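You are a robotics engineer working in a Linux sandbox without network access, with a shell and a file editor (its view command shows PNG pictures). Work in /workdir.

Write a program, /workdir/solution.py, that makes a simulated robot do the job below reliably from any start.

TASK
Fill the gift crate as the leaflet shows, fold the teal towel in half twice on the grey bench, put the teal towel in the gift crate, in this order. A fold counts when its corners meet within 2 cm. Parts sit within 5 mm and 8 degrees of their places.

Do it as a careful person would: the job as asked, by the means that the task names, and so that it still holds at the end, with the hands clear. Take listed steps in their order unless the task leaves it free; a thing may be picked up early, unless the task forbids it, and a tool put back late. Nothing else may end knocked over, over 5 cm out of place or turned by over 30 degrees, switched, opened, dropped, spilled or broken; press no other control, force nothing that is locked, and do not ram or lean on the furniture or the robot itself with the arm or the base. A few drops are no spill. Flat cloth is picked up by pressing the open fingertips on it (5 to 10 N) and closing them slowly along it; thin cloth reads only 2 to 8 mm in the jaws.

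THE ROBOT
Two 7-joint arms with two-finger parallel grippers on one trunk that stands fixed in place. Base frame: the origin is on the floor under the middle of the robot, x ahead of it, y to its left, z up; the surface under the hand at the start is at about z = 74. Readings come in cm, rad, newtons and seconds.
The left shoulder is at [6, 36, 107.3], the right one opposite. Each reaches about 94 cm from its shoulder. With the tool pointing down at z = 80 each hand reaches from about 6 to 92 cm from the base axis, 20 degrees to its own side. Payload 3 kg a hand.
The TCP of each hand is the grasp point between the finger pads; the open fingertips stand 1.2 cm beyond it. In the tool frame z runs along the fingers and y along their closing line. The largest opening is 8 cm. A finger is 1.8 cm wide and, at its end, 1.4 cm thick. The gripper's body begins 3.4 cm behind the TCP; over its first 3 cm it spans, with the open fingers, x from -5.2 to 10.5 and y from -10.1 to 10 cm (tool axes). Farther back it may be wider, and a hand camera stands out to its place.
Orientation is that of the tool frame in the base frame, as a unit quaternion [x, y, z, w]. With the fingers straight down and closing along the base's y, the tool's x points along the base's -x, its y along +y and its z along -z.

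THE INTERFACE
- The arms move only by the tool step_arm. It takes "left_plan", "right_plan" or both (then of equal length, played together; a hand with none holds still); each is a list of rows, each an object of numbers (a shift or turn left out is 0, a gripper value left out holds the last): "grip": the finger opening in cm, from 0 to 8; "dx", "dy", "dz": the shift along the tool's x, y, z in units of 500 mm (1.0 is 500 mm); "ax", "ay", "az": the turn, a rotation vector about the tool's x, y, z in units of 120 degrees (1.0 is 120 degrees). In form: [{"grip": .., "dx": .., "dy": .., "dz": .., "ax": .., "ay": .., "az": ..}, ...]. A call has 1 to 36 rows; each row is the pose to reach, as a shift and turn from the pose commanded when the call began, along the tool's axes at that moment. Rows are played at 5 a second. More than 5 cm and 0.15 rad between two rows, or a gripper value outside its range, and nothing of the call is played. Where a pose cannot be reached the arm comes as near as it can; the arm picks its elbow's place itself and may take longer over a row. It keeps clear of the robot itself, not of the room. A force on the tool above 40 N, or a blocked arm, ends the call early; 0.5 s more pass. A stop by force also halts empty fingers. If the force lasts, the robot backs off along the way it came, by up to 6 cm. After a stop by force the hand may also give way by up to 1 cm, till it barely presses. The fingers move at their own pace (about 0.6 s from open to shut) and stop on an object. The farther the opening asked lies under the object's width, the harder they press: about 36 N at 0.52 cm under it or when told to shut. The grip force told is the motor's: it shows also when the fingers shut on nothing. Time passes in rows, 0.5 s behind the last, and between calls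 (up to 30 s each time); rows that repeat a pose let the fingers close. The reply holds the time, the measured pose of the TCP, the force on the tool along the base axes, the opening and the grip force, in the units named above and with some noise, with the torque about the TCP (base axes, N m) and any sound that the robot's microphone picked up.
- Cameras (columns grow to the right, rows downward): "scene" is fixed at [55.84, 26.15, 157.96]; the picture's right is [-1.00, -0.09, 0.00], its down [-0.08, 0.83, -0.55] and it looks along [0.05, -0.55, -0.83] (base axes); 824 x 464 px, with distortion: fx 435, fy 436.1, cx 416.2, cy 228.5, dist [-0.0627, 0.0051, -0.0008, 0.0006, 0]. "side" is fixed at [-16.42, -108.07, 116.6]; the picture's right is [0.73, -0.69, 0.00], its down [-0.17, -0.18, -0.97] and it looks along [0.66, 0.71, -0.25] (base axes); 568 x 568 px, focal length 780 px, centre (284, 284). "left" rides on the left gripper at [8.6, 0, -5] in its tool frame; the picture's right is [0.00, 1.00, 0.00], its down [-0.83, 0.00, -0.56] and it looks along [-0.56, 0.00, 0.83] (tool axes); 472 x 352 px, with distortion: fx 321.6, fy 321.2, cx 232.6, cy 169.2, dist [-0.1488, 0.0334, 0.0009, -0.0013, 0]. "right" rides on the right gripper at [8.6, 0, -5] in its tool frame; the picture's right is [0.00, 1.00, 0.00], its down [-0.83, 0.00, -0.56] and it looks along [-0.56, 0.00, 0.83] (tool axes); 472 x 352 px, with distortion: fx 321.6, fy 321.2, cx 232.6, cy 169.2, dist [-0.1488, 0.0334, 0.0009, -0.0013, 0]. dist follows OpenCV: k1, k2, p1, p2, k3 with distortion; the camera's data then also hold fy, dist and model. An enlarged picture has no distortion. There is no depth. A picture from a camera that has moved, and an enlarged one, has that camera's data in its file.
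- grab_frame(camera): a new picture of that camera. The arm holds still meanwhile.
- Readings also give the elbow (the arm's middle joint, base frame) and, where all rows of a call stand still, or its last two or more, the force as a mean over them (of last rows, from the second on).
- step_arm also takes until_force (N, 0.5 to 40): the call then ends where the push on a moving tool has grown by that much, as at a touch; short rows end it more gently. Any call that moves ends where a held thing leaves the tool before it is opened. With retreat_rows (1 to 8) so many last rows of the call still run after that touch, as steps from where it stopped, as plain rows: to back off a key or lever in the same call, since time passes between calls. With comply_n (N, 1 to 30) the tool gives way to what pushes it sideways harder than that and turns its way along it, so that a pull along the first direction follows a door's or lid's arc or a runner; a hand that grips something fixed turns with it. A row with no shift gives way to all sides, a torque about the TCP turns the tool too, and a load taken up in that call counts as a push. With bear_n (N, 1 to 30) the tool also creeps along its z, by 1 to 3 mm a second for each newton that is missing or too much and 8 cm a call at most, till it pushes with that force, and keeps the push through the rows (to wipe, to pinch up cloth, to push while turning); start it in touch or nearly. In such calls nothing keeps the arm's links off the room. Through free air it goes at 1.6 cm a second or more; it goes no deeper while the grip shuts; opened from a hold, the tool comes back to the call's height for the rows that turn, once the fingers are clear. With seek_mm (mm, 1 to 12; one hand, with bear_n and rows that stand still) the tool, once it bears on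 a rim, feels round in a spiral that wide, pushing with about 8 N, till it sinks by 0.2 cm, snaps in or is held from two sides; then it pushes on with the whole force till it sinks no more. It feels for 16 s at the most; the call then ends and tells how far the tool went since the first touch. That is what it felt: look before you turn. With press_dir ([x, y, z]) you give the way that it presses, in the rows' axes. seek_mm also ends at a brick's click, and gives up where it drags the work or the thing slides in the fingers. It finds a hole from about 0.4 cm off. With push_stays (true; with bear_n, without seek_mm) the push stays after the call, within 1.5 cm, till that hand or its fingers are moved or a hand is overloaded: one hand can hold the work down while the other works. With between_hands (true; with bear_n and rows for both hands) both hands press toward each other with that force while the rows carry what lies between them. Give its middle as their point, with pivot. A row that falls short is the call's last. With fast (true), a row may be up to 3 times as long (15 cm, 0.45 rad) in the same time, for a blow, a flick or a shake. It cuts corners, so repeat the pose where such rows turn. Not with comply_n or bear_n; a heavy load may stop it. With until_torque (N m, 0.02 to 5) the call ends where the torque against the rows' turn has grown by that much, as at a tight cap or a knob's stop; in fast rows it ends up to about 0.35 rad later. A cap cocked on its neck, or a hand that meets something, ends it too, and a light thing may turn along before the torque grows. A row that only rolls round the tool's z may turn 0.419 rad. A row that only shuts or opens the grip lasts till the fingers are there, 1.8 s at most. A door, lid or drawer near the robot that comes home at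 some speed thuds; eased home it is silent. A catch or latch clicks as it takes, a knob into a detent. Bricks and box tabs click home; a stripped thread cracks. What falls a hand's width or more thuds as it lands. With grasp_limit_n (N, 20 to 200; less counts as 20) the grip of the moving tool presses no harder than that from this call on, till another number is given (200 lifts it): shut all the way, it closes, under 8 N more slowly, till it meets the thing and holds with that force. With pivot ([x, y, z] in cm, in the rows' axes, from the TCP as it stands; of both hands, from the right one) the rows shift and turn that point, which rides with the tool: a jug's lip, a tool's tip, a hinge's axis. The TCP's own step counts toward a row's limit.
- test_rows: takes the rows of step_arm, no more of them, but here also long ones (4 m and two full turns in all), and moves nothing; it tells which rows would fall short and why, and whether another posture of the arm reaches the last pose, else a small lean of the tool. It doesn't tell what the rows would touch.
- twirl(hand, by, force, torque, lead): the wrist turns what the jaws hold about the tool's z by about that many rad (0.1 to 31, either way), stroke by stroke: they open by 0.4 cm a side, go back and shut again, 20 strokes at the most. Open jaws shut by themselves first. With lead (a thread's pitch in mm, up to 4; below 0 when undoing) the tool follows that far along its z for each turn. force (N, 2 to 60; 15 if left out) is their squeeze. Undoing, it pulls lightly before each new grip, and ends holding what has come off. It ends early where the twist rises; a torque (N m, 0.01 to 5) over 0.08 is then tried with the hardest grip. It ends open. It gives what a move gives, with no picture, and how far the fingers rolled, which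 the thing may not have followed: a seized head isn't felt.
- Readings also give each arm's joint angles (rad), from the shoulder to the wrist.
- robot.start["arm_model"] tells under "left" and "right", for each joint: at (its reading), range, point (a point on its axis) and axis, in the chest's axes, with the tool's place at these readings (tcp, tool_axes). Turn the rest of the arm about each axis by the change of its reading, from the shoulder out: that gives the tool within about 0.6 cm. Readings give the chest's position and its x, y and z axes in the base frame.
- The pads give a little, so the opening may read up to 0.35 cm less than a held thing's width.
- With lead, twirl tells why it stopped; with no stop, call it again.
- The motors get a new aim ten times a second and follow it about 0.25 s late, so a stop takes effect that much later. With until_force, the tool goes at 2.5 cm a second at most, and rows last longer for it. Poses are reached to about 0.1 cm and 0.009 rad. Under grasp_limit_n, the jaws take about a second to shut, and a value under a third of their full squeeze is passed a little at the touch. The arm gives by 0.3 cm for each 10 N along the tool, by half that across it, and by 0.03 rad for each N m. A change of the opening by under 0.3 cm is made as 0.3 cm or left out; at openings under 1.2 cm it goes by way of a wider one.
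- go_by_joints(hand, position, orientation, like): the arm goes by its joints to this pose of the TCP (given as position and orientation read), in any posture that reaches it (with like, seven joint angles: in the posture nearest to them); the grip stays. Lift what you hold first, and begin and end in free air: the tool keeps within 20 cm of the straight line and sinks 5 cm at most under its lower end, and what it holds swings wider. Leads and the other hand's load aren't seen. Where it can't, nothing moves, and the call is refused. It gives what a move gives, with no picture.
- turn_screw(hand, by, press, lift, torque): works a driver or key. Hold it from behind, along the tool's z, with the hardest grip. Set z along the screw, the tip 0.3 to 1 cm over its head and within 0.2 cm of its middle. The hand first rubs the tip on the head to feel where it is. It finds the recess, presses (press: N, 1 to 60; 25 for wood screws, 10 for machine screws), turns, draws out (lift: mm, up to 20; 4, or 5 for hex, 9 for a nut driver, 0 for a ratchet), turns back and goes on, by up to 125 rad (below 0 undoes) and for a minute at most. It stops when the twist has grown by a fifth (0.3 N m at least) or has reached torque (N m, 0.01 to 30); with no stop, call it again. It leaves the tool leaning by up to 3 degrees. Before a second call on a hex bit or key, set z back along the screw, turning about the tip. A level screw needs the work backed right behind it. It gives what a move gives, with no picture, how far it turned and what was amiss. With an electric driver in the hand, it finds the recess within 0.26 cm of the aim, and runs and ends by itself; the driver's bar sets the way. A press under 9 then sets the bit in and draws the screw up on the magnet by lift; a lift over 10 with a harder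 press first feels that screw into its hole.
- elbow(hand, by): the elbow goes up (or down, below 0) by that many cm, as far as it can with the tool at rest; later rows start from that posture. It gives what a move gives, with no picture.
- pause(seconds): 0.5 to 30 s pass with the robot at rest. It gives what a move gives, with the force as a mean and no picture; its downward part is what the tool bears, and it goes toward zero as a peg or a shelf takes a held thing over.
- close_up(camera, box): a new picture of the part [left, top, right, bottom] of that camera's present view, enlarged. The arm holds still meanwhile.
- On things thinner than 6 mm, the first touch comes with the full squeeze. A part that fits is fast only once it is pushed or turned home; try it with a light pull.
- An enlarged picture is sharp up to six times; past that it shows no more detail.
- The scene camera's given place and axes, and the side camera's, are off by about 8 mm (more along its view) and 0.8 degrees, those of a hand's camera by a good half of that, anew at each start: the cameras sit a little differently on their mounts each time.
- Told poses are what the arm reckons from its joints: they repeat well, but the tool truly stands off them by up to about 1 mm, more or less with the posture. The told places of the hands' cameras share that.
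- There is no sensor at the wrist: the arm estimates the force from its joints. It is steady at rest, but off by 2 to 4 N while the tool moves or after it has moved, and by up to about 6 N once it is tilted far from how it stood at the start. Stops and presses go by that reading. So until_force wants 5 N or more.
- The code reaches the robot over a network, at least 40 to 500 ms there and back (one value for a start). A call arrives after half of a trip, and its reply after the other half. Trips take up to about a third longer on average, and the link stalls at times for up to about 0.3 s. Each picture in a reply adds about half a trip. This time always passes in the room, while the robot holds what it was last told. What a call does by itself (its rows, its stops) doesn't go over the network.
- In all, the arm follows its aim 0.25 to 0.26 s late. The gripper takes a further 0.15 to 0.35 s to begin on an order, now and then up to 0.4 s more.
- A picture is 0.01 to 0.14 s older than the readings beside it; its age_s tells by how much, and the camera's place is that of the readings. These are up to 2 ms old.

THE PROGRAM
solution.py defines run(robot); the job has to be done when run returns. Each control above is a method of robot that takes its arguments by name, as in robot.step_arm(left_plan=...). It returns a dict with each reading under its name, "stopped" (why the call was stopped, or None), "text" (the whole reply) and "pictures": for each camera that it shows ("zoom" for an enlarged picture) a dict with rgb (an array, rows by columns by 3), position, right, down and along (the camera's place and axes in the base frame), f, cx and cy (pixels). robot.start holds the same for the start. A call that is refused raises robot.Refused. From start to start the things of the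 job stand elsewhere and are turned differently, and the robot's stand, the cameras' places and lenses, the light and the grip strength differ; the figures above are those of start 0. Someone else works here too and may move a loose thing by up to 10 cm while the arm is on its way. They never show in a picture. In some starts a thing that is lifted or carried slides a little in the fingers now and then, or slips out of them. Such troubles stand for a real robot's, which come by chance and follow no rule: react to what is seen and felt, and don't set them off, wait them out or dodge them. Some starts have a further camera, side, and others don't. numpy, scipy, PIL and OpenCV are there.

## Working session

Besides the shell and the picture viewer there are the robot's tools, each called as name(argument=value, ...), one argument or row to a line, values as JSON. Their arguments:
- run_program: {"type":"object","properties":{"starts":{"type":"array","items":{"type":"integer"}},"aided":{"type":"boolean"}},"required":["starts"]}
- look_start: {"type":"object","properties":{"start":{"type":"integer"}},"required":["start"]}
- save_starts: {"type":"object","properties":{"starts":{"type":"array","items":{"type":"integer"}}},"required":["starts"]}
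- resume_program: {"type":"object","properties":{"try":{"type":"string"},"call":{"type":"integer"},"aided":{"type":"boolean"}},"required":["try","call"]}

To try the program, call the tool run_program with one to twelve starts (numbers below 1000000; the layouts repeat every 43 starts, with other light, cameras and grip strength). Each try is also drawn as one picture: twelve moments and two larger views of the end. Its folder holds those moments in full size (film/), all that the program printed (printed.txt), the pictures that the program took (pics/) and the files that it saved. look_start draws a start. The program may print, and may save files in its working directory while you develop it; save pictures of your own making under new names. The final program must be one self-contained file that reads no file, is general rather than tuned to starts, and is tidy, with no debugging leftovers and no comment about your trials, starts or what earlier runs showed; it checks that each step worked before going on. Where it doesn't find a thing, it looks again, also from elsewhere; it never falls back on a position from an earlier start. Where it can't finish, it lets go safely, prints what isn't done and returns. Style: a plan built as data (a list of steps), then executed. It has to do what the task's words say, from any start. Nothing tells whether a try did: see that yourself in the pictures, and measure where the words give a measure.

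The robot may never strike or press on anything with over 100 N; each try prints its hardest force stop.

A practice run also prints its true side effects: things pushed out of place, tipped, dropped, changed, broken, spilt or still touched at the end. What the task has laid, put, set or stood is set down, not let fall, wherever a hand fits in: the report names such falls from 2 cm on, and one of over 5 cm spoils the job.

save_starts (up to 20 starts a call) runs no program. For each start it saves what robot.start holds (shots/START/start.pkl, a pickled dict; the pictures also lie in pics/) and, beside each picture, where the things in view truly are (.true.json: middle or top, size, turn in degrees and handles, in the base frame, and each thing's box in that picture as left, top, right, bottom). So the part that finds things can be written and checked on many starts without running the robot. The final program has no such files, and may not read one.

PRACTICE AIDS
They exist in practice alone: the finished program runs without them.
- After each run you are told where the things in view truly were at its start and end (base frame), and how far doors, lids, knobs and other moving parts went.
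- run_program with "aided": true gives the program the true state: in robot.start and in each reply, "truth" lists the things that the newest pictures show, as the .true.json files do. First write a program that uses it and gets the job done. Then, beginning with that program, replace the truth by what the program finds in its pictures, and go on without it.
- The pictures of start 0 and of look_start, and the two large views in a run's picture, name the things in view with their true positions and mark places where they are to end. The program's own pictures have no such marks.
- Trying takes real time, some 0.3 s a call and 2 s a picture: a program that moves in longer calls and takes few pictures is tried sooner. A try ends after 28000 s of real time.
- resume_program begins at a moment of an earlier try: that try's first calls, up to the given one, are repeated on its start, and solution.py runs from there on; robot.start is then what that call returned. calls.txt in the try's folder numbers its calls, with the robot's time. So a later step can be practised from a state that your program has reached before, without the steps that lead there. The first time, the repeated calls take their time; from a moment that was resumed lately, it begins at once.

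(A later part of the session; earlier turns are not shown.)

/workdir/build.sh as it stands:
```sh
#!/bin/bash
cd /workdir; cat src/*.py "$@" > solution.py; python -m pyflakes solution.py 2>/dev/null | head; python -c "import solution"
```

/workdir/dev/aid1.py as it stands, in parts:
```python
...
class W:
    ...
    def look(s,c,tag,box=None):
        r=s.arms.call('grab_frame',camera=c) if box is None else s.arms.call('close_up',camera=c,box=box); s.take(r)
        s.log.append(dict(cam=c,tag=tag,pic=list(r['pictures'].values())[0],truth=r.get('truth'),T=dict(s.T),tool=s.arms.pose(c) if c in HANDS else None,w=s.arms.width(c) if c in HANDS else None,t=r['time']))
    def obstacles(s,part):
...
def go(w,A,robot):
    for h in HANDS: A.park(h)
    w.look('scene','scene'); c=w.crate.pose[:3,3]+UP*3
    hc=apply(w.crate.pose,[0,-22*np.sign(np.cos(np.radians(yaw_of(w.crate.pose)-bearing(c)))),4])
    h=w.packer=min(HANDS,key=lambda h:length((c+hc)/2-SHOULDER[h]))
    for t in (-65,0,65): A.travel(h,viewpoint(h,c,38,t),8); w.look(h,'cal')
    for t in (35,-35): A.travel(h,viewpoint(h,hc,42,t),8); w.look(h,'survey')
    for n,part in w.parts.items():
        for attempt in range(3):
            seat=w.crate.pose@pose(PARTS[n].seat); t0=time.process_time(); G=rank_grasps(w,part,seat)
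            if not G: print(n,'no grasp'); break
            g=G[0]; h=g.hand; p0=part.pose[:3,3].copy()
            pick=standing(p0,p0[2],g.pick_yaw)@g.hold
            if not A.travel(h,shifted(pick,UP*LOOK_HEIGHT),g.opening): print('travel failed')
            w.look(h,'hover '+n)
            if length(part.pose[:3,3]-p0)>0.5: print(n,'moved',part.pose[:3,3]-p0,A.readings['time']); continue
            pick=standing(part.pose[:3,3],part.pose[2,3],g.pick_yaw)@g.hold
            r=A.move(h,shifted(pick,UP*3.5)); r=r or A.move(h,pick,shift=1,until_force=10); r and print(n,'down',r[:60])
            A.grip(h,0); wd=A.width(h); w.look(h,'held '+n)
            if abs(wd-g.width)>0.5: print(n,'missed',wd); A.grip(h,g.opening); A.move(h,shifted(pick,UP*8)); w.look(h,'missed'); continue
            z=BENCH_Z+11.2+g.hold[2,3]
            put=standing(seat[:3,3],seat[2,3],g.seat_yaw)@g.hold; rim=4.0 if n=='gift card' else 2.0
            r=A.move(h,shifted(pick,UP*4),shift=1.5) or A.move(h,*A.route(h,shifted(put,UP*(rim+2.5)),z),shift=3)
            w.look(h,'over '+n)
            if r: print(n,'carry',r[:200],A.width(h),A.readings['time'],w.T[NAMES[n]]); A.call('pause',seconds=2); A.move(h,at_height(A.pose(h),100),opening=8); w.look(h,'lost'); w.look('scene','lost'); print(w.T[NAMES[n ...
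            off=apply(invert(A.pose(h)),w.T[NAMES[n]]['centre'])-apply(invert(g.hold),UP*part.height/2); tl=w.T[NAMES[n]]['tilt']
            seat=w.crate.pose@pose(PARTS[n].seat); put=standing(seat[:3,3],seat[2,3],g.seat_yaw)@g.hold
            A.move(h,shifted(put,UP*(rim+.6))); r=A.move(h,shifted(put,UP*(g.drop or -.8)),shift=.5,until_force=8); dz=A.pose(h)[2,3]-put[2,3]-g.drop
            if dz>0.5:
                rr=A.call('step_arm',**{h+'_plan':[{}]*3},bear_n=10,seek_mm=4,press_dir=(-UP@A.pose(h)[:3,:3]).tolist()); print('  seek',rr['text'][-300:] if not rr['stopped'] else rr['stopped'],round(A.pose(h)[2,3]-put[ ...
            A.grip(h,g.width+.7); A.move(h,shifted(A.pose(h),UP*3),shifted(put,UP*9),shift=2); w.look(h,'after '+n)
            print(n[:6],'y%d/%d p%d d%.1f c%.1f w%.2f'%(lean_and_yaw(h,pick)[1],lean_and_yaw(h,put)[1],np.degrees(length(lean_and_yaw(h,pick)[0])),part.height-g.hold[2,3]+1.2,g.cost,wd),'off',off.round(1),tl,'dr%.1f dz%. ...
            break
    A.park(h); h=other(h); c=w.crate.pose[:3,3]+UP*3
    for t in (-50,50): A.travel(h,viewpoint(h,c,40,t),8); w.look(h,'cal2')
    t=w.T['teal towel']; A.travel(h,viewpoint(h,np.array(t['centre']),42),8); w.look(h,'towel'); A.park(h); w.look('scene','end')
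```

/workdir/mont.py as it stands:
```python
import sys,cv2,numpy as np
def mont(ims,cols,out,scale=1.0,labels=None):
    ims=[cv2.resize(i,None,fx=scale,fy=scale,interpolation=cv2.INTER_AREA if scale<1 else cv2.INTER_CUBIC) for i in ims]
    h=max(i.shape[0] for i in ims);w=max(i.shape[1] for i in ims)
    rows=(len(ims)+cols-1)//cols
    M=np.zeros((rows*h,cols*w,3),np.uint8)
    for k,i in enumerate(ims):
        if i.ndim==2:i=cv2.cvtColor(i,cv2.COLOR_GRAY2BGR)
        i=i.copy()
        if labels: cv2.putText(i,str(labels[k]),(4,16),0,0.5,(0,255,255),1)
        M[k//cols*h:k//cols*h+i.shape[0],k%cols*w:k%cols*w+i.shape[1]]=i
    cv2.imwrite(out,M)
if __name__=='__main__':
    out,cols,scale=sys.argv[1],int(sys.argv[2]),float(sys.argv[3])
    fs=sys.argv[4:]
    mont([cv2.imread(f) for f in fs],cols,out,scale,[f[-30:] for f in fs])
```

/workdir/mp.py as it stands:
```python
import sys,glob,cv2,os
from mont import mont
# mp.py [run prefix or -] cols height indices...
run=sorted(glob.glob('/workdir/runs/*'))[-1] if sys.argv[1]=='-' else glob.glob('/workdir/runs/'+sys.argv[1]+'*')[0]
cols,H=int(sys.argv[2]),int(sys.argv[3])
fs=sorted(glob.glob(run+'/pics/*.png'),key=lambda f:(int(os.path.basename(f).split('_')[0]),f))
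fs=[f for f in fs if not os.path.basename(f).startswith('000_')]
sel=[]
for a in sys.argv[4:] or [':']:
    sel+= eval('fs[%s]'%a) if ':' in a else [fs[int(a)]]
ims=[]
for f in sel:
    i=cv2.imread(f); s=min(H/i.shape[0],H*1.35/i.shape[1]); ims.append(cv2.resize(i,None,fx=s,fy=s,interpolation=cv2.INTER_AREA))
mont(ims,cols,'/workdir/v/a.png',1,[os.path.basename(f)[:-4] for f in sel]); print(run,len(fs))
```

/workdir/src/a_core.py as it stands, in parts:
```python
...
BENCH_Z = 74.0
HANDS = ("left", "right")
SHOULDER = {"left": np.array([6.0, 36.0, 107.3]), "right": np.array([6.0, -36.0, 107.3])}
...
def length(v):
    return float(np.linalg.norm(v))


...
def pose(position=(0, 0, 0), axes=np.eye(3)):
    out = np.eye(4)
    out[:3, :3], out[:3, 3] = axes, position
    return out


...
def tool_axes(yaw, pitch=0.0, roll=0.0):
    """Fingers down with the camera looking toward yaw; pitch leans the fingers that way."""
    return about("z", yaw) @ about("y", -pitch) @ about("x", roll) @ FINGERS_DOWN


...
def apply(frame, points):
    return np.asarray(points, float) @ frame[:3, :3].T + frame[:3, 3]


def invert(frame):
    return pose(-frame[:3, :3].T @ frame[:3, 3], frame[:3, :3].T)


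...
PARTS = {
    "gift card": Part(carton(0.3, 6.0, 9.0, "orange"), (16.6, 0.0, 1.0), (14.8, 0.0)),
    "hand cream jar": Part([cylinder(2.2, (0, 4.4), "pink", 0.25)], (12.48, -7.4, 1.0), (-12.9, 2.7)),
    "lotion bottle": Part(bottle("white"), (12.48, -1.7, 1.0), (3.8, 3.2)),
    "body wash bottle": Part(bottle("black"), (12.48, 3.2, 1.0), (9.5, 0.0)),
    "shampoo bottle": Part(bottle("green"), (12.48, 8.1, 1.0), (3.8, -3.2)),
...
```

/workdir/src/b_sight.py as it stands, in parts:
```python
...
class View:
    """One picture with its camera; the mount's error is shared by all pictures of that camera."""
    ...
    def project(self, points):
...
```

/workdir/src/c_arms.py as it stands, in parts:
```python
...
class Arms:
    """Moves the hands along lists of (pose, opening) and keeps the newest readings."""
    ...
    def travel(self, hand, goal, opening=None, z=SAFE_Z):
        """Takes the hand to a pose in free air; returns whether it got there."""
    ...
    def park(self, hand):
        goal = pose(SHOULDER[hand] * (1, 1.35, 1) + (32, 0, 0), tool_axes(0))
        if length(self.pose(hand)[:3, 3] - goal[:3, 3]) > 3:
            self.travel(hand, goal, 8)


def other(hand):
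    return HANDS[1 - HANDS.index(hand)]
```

View /workdir/v/a.png

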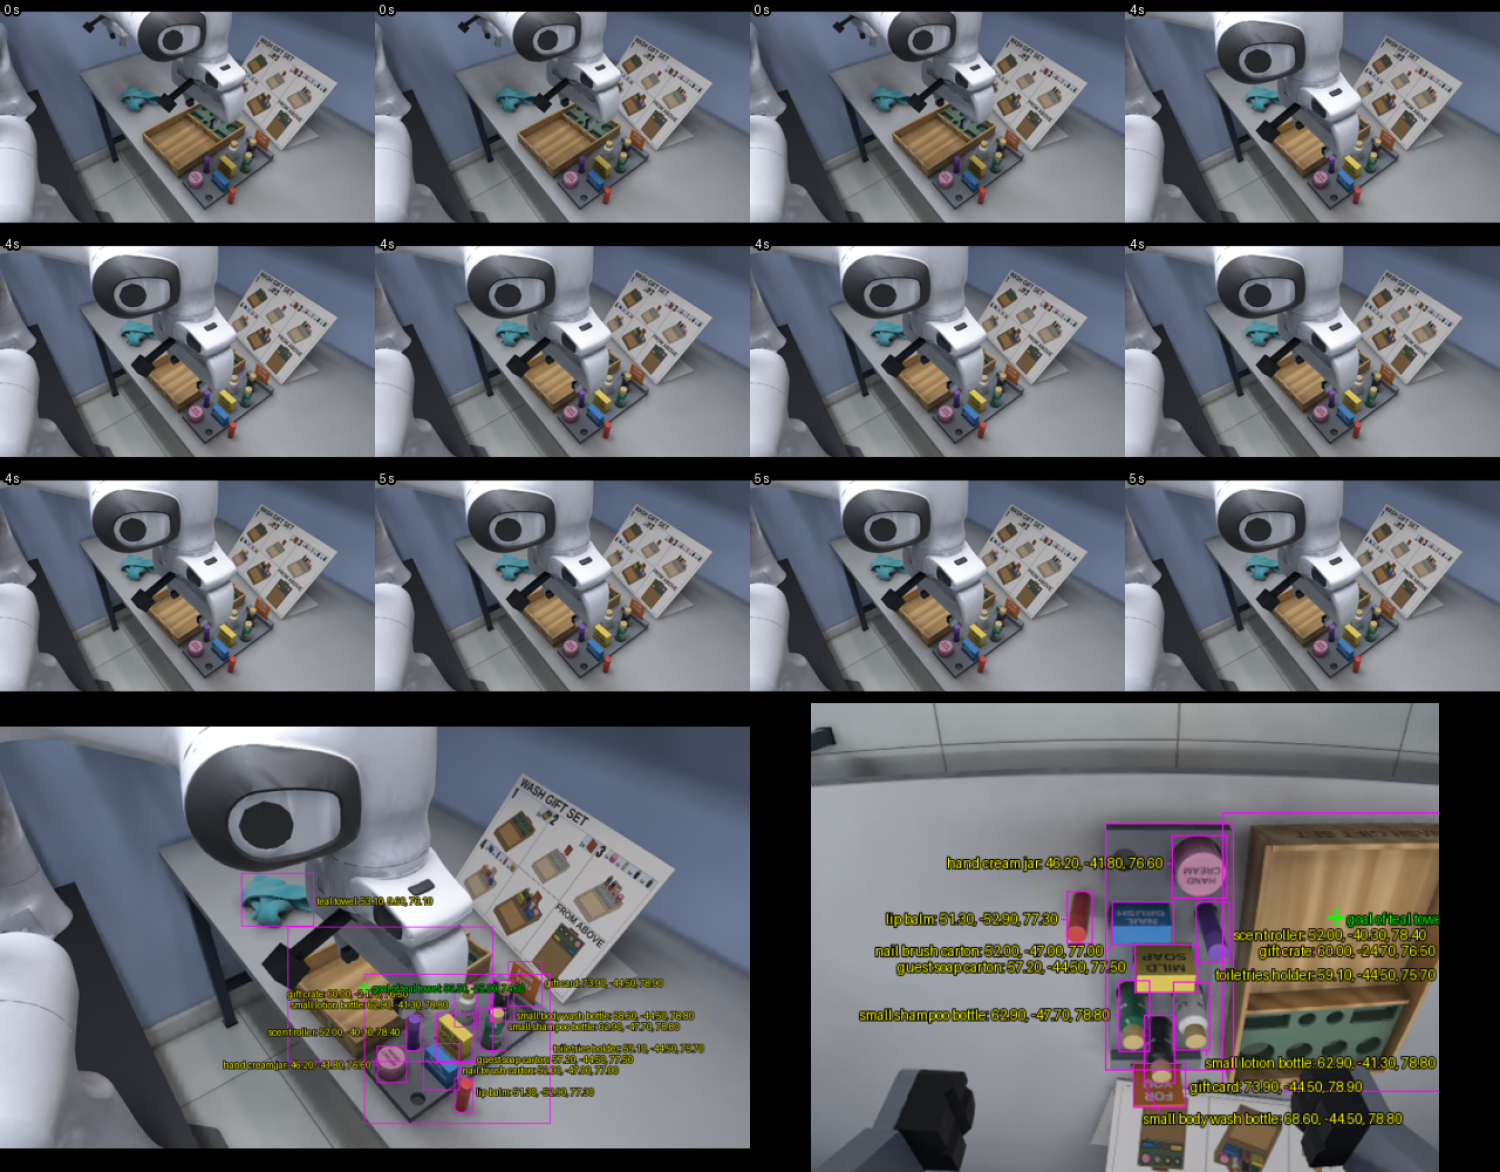

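```bash
cd /workdir; sed -i "s/t=r\['time'\]/t=s.arms.readings['time']/" dev/aid1.py; cat > dev/t1.py <<'E'
def run(robot):
    A=Arms(robot)
    for h in HANDS:
        A.park(h); r=A.readings; print(r['stopped'],r[h+'_position'],r[h+'_wrist_force'],r[h+'_elbow'])
    for y in (60,100,140):
        A.travel('left',pose([40,36,112],tool_axes(y,45))); r=A.readings; print(r['stopped'],r['left_position']); robot.grab_frame(camera='left')
    robot.grab_frame(camera='side')
E
./build.sh dev/t1.py
```

```text
(no output)
```

run_program(
  starts=[3],
  aided=true,
)

```text
start 3: the program ran to its end; ended at 13 s after 9 calls; force stops 1, the hardest at 40 N; side effects: none; picture: runs/024_start3/film.png
truly, at the start (base frame, cm): gift crate middle [60.0, -24.7, 76.5], turned -87.0 degrees; small shampoo bottle middle [62.9, -47.7, 78.8], turned -90.0 degrees; small body wash bottle middle [68.6, -44.5, 78.8], turned -90.0 degrees; small lotion bottle middle [62.9, -41.3, 78.8], turned -90.0 degrees; hand cream jar middle [46.2, -41.8, 76.6], turned -90.0 degrees; guest soap carton middle [57.2, -44.5, 77.5], turned -90.0 degrees; lip balm middle [51.3, -52.9, 77.3], turned 103.0 degrees; scent roller middle [52.0, -40.3, 78.4], turned -90.0 degrees; nail brush carton middle [52.0, -47.0, 77.0], turned -90.0 degrees; gift card middle [73.9, -44.5, 78.9], turned -90.0 degrees; teal towel middle [53.1, 9.6, 76.1], its own corners [[46.1, 5.9, 75.2], [50.8, 12.8, 74.2], [46.1, 13.9, 74.3], [65.5, 2.2, 74.3]], 24% lying open; grey bench top [78.5, -38.5, 74.0], turned -90.0 degrees; gift crate top [53.5, -25.0, 74.6], turned -87.0 degrees; toiletries holder middle [59.1, -44.5, 75.7], turned -90.0 degrees
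truly, at the end (base frame, cm): gift crate middle [60.0, -24.7, 76.5], turned -87.0 degrees; small shampoo bottle middle [62.9, -47.7, 78.8], turned -90.0 degrees; small body wash bottle middle [68.6, -44.5, 78.8], turned -90.0 degrees; small lotion bottle middle [62.9, -41.3, 78.8], turned -90.0 degrees; hand cream jar middle [46.2, -41.8, 76.6], turned -90.0 degrees; guest soap carton middle [57.2, -44.5, 77.5], turned -90.0 degrees; lip balm middle [51.3, -52.9, 77.3], turned 103.0 degrees; scent roller middle [52.0, -40.3, 78.4], turned -90.0 degrees; nail brush carton middle [52.0, -47.0, 77.0], turned -90.0 degrees; gift card middle [73.9, -44.5, 78.9], turned -90.0 degrees; teal towel middle [53.1, 9.6, 76.1], its own corners [[46.1, 5.9, 75.2], [50.8, 12.8, 74.2], [46.1, 13.9, 74.3], [65.5, 2.2, 74.3]], 24% lying open; grey bench top [78.5, -38.5, 74.0], turned -90.0 degrees; gift crate top [53.5, -25.0, 74.6], turned -87.0 degrees; toiletries holder middle [59.1, -44.5, 75.7], turned -90.0 degrees
stopped in row 11 (left hand): the force on the tool passed its limit at 40 N (the readings are from after the stop); the commanded pose is now the measured one [38.91, 44.97, 107.18] [1.6, -1.9, 3.0] [-7.9, 40.52, 136.5]
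None [37.89, -48.59, 107.3] [-2.0, 0.6, 0.4] [-6.6, -33.5, 137.3]
None [40.03, 36.05, 112.05]
None [39.99, 35.97, 112.03]
None [40.0, 35.95, 111.96]
```

```bash
cd /workdir; python mp.py - 4 350
```

```text
/workdir/runs/024_start3 4
```

View /workdir/v/a.png

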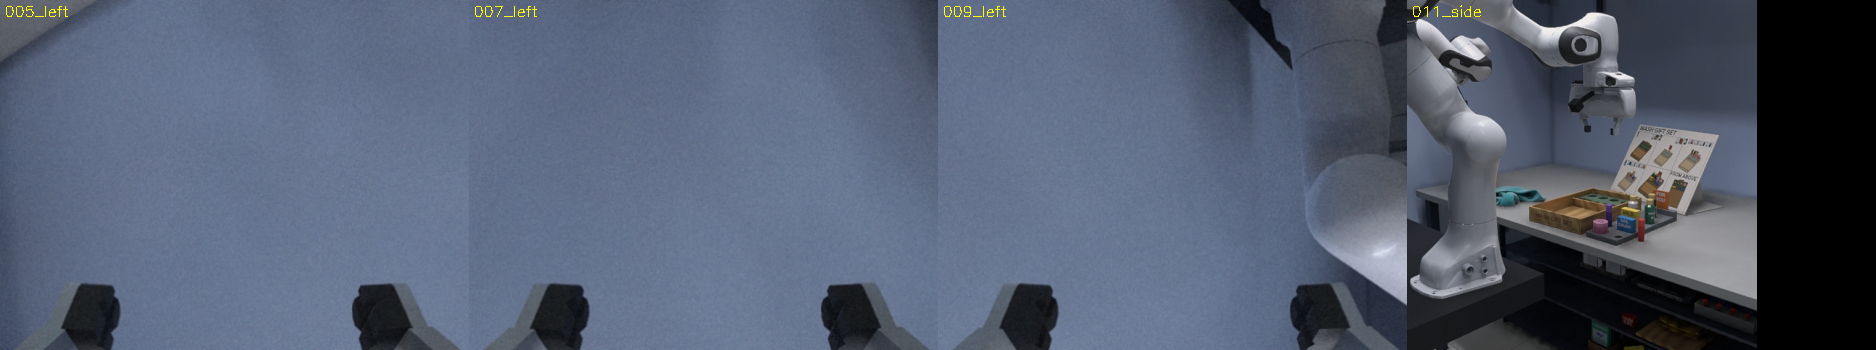

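```bash
cd /workdir
python - <<'E'
s=open('src/c_arms.py').read()
s=s.replace("goal = pose(SHOULDER[hand] * (1, 1.35, 1) + (32, 0, 0), tool_axes(0))","goal = pose(SHOULDER[hand] + (29, 0, 2), tool_axes(0))")
open('src/c_arms.py','w').write(s)
s=open('dev/aid1.py').read()
s=s.replace("""    for h in HANDS: A.park(h)
    w.look('scene','scene')""","""    A.travel('left',pose([44,22,114],tool_axes(0,-8)),8); A.travel('right',pose([44,-22,114],tool_axes(0,-8)),8); w.look('left','first'); w.look('right','first')
    w.look('scene','scene')""")
s=s.replace("    for t in (-65,0,65)","    A.park(other(h))\n    for t in (-65,0,65)")
open('dev/aid1.py','w').write(s)
E
./build.sh dev/aid1.py
```

```text
(no output)
```

run_program(
  starts=[3,17],
  aided=true,
)

```text
start 3: the program ran to its end; ended at 248 s after 152 calls; force stops 0; side effects: none; picture: runs/025_start3/film.png
truly, at the start (base frame, cm): gift crate middle [60.0, -24.7, 76.5], turned -87.0 degrees; small shampoo bottle middle [62.9, -47.7, 78.8], turned -90.0 degrees; small body wash bottle middle [68.6, -44.5, 78.8], turned -90.0 degrees; small lotion bottle middle [62.9, -41.3, 78.8], turned -90.0 degrees; hand cream jar middle [46.2, -41.8, 76.6], turned -90.0 degrees; guest soap carton middle [57.2, -44.5, 77.5], turned -90.0 degrees; lip balm middle [51.3, -52.9, 77.3], turned 103.0 degrees; scent roller middle [52.0, -40.3, 78.4], turned -90.0 degrees; nail brush carton middle [52.0, -47.0, 77.0], turned -90.0 degrees; gift card middle [73.9, -44.5, 78.9], turned -90.0 degrees; teal towel middle [53.1, 9.6, 76.1], its own corners [[46.1, 5.9, 75.2], [50.8, 12.8, 74.2], [46.1, 13.9, 74.3], [65.5, 2.2, 74.3]], 24% lying open; grey bench top [78.5, -38.5, 74.0], turned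 -90.0 degrees; gift crate top [53.5, -25.0, 74.6], turned -87.0 degrees; toiletries holder middle [59.1, -44.5, 75.7], turned -90.0 degrees
truly, at the end (base frame, cm): gift crate middle [60.1, -24.8, 76.5], turned -87.0 degrees; small shampoo bottle middle [72.0, -16.0, 79.4], turned -30.0 degrees; small body wash bottle middle [72.4, -21.0, 79.4], turned -120.0 degrees; small lotion bottle middle [72.6, -25.8, 79.4], turned -75.0 degrees; hand cream jar middle [72.9, -31.6, 77.2], turned -60.0 degrees; guest soap carton middle [66.2, -17.4, 78.1], turned -87.0 degrees; lip balm middle [66.5, -22.8, 78.3], turned 73.0 degrees; scent roller middle [66.6, -26.3, 79.0], turned -30.0 degrees; nail brush carton middle [67.0, -31.6, 77.6], turned -87.0 degrees; gift card middle [76.7, -23.9, 81.3], turned -87.0 degrees; teal towel middle [53.1, 9.6, 76.1], its own corners [[46.1, 5.9, 75.2], [50.8, 12.8, 74.2], [46.1, 13.9, 74.3], [65.5, 2.2, 74.3]], 24% lying open; grey bench top [78.5, -38.5, 74.0], turned -90.0 degrees; gift crate top [53.6, -25.1, 74.6], turned -87.0 degrees; toiletries holder middle [59.1, -44.5, 75.7], turned -90.0 degrees
  seek  -0.178, 0.874, 0.216]
right_elbow: [34.3, -34.0, 123.6]
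right joints allow a turn about the tool's z of: [2.269, -4.189]
the right tool went since the first touch: [0.03, -0.02, 0.0]
chest position: [-0.01, -0.01, 107.31]
chest axes: [[1.0, 0.0, 0.0003], [0.0, 1.0, 0.0001], [-0.0003, -0.0001, 1.0]] 1.83
gift c y0/2 p0 d2.4 c0.0 w5.94 off [ 0.  -0.1  0. ] 1 dr0.0 dz1.84 [0.  0.  1.8] t57
hand c y-14/14 p0 d1.2 c4.6 w4.23 off [-0.  -0.   0.2] 0 dr1.1 dz-0.13 [ 0.  -0.1  0. ] t79
lotion y0/15 p0 d1.5 c0.2 w2.09 off [-0.1  0.  -0.1] 0 dr0.0 dz-0.06 [-0.1  0.   0. ] t98
body w y-15/-45 p0 d1.5 c0.4 w2.06 off [ 0.  -0.   0.1] 1 dr0.0 dz0.01 [0.  0.1 0. ] t117
shampo y-14/45 p0 d1.5 c0.3 w2.07 off [0.1 0.1 0. ] 1 dr0.0 dz-0.04 [-0.1  0.1  0. ] t137
nail b y-90/-87 p0 d1.5 c1.7 w1.88 off [-0.   0.   0.1] 1 dr0.0 dz0.00 [0.1 0.1 0. ] t160
scent  y0/59 p0 d2.4 c0.1 w1.81 off [0. 0. 0.] 0 dr0.0 dz0.00 [-0.1  0.1  0. ] t181
lip ba y-15/-45 p0 d1.5 c0.4 w1.79 off [ 0.1 -0.   0.1] 0 dr0.0 dz0.12 [ 0. -0.  0.] t203
soap c y89/93 p0 d1.2 c1.2 w2.14 off [-0. -0.  0.] 1 dr0.0 dz-0.03 [0.  0.1 0. ] t229

start 17: the program ran to its end; ended at 241 s after 152 calls; force stops 0; side effects: none; picture: runs/025_start17/film.png
truly, at the start (base frame, cm): gift crate middle [74.8, -19.1, 76.5], turned -87.0 degrees; small shampoo bottle middle [77.9, -42.7, 78.8], turned -90.0 degrees; small body wash bottle middle [83.6, -39.5, 78.8], turned -90.0 degrees; small lotion bottle middle [77.9, -36.3, 78.8], turned -90.0 degrees; hand cream jar middle [61.2, -36.8, 76.6], turned -90.0 degrees; guest soap carton middle [72.2, -39.5, 77.5], turned -90.0 degrees; lip balm middle [65.3, -47.8, 77.3], turned 84.0 degrees; scent roller middle [67.0, -35.3, 78.4], turned -90.0 degrees; nail brush carton middle [60.0, -48.1, 76.6], turned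 -160.0 degrees; gift card middle [88.9, -39.5, 78.9], turned -90.0 degrees; teal towel middle [75.3, 7.7, 76.2], its own corners [[68.3, 5.7, 76.4], [74.4, 11.9, 74.2], [67.7, 9.9, 74.3], [85.5, -2.9, 74.3]], 24% lying open; gift crate top [68.4, -19.5, 74.6], turned -87.0 degrees; toiletries holder middle [74.1, -39.5, 75.7], turned -90.0 degrees
truly, at the end (base frame, cm): gift crate middle [74.6, -19.1, 76.5], turned -87.0 degrees; small shampoo bottle middle [86.7, -10.4, 79.4], turned -120.0 degrees; small body wash bottle middle [86.9, -15.3, 79.4], turned -41.0 degrees; small lotion bottle middle [87.2, -20.1, 79.4], turned -74.0 degrees; hand cream jar middle [87.5, -25.8, 77.2], turned -88.0 degrees; guest soap carton middle [80.7, -11.8, 78.1], turned -87.0 degrees; lip balm middle [81.0, -17.1, 78.3], turned 54.0 degrees; scent roller middle [81.2, -20.7, 79.0], turned -30.0 degrees; nail brush carton middle [81.5, -25.8, 77.6], turned -87.0 degrees; gift card middle [91.4, -18.2, 81.3], turned -87.0 degrees; teal towel middle [75.3, 7.7, 76.2], its own corners [[68.3, 5.7, 76.4], [74.4, 11.9, 74.2], [67.7, 9.9, 74.3], [85.5, -2.9, 74.3]], 24% lying open; grey bench top [93.5, -33.5, 74.0], turned -90.0 degrees; gift crate top [68.1, -19.5, 74.6], turned -87.0 degrees
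  seek .747, -0.202, 0.742, 0.255]
right_elbow: [37.99, -29.71, 109.6]
right joints allow a turn about the tool's z of: [1.92, -4.014]
the right tool went since the first touch: [0.05, -0.02, -0.02]
chest position: [-0.03, -0.0, 107.31]
chest axes: [[1.0, 0.0, 0.0003], [0.0, 1.0, 0.0], [-0.0003, 0.0, 1.0]] 2.15
gift c y0/2 p24 d1.4 c1.1 w5.92 off [0.2 0.  0.4] 0 dr0.0 dz2.17 [0.2 0.  1.8] t56
hand c y0/0 p8 d1.1 c5.5 w4.26 off [0.  0.  0.5] 0 dr1.1 dz-0.22 [0. 0. 0.] t77
lotion y0/14 p16 d1.4 c0.5 w2.06 off [0.1 0.  0.2] 0 dr0.0 dz0.04 [0. 0. 0.] t95
body w y0/45 p24 d1.4 c0.7 w2.06 off [ 0.1 -0.   0. ] 1 dr0.0 dz0.10 [ 0. -0.  0.] t113
shampo y0/-29 p32 d1.4 c0.9 w2.08 off [-0.  -0.1  0.1] 0 dr0.0 dz-0.01 [ 0.1 -0.   0. ] t134
nail b y20/93 p0 d1.2 c0.7 w1.88 off [ 0.  -0.   0.1] 1 dr0.0 dz-0.02 [0.1 0.1 0. ] t155
scent  y0/59 p0 d2.4 c0.1 w1.80 off [-0.  0.  0.] 0 dr0.0 dz0.03 [ 0. -0.  0.] t176
lip ba y-15/-45 p0 d1.5 c0.4 w1.78 off [-0.  0.  0.] 1 dr0.0 dz-0.07 [ 0. -0.  0.] t197
soap c y90/93 p0 d1.2 c0.9 w2.14 off [-0.1  0.  -0. ] 0 dr0.0 dz-0.03 [ 0. -0.  0.] t221
```

```bash
cd /workdir
python - <<'E'
s=open('src/a_core.py').read()
s=s.replace("(16.6, 0.0, 1.0)","(16.6, 0.0, 2.8)")
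open('src/a_core.py','w').write(s)
s=open('dev/aid1.py').read()
s=s.replace("rim=4.0 if n=='gift card' else 2.0","rim=2.2 if n=='gift card' else 2.0").replace("z=BENCH_Z+11.2+","z=BENCH_Z+(12.5 if n=='gift card' else 10.8)+")
s=s.replace("""            w.look(h,'over '+n)
""","""            w.look(h,'over '+n); v=View(w.log[-1]['pic'],np.zeros(6)); u=v.project(apply(A.pose(h)@invert(g.hold),np.array(list(product((-1,1),(-1,1),(0,1))))*[part.half[0]+.5,part.half[1]+.5,part.height]))
            if not r: w.look(h,'overz '+n,[int(x) for x in np.r_[np.maximum(u.min(0)-8,0),np.minimum(u.max(0)+8,[471,320])]])
""")
s=s.replace("""print('  seek',rr['text'][-300:] if not rr['stopped'] else rr['stopped'],""","""print('  seek',rr['stopped'],""")
s=s.replace("""            print(n[:6],'y%d""","""            e=part.pose[:3,3]-apply(w.crate.pose,PARTS[n].seat)
            if length(e)>.3 or length(off)>.3 or tl>1 or abs(dz)>.3: print(n[:6],'y%d""")
open('dev/aid1.py','w').write(s)
E
./build.sh dev/aid1.py
```

```text
(no output)
```

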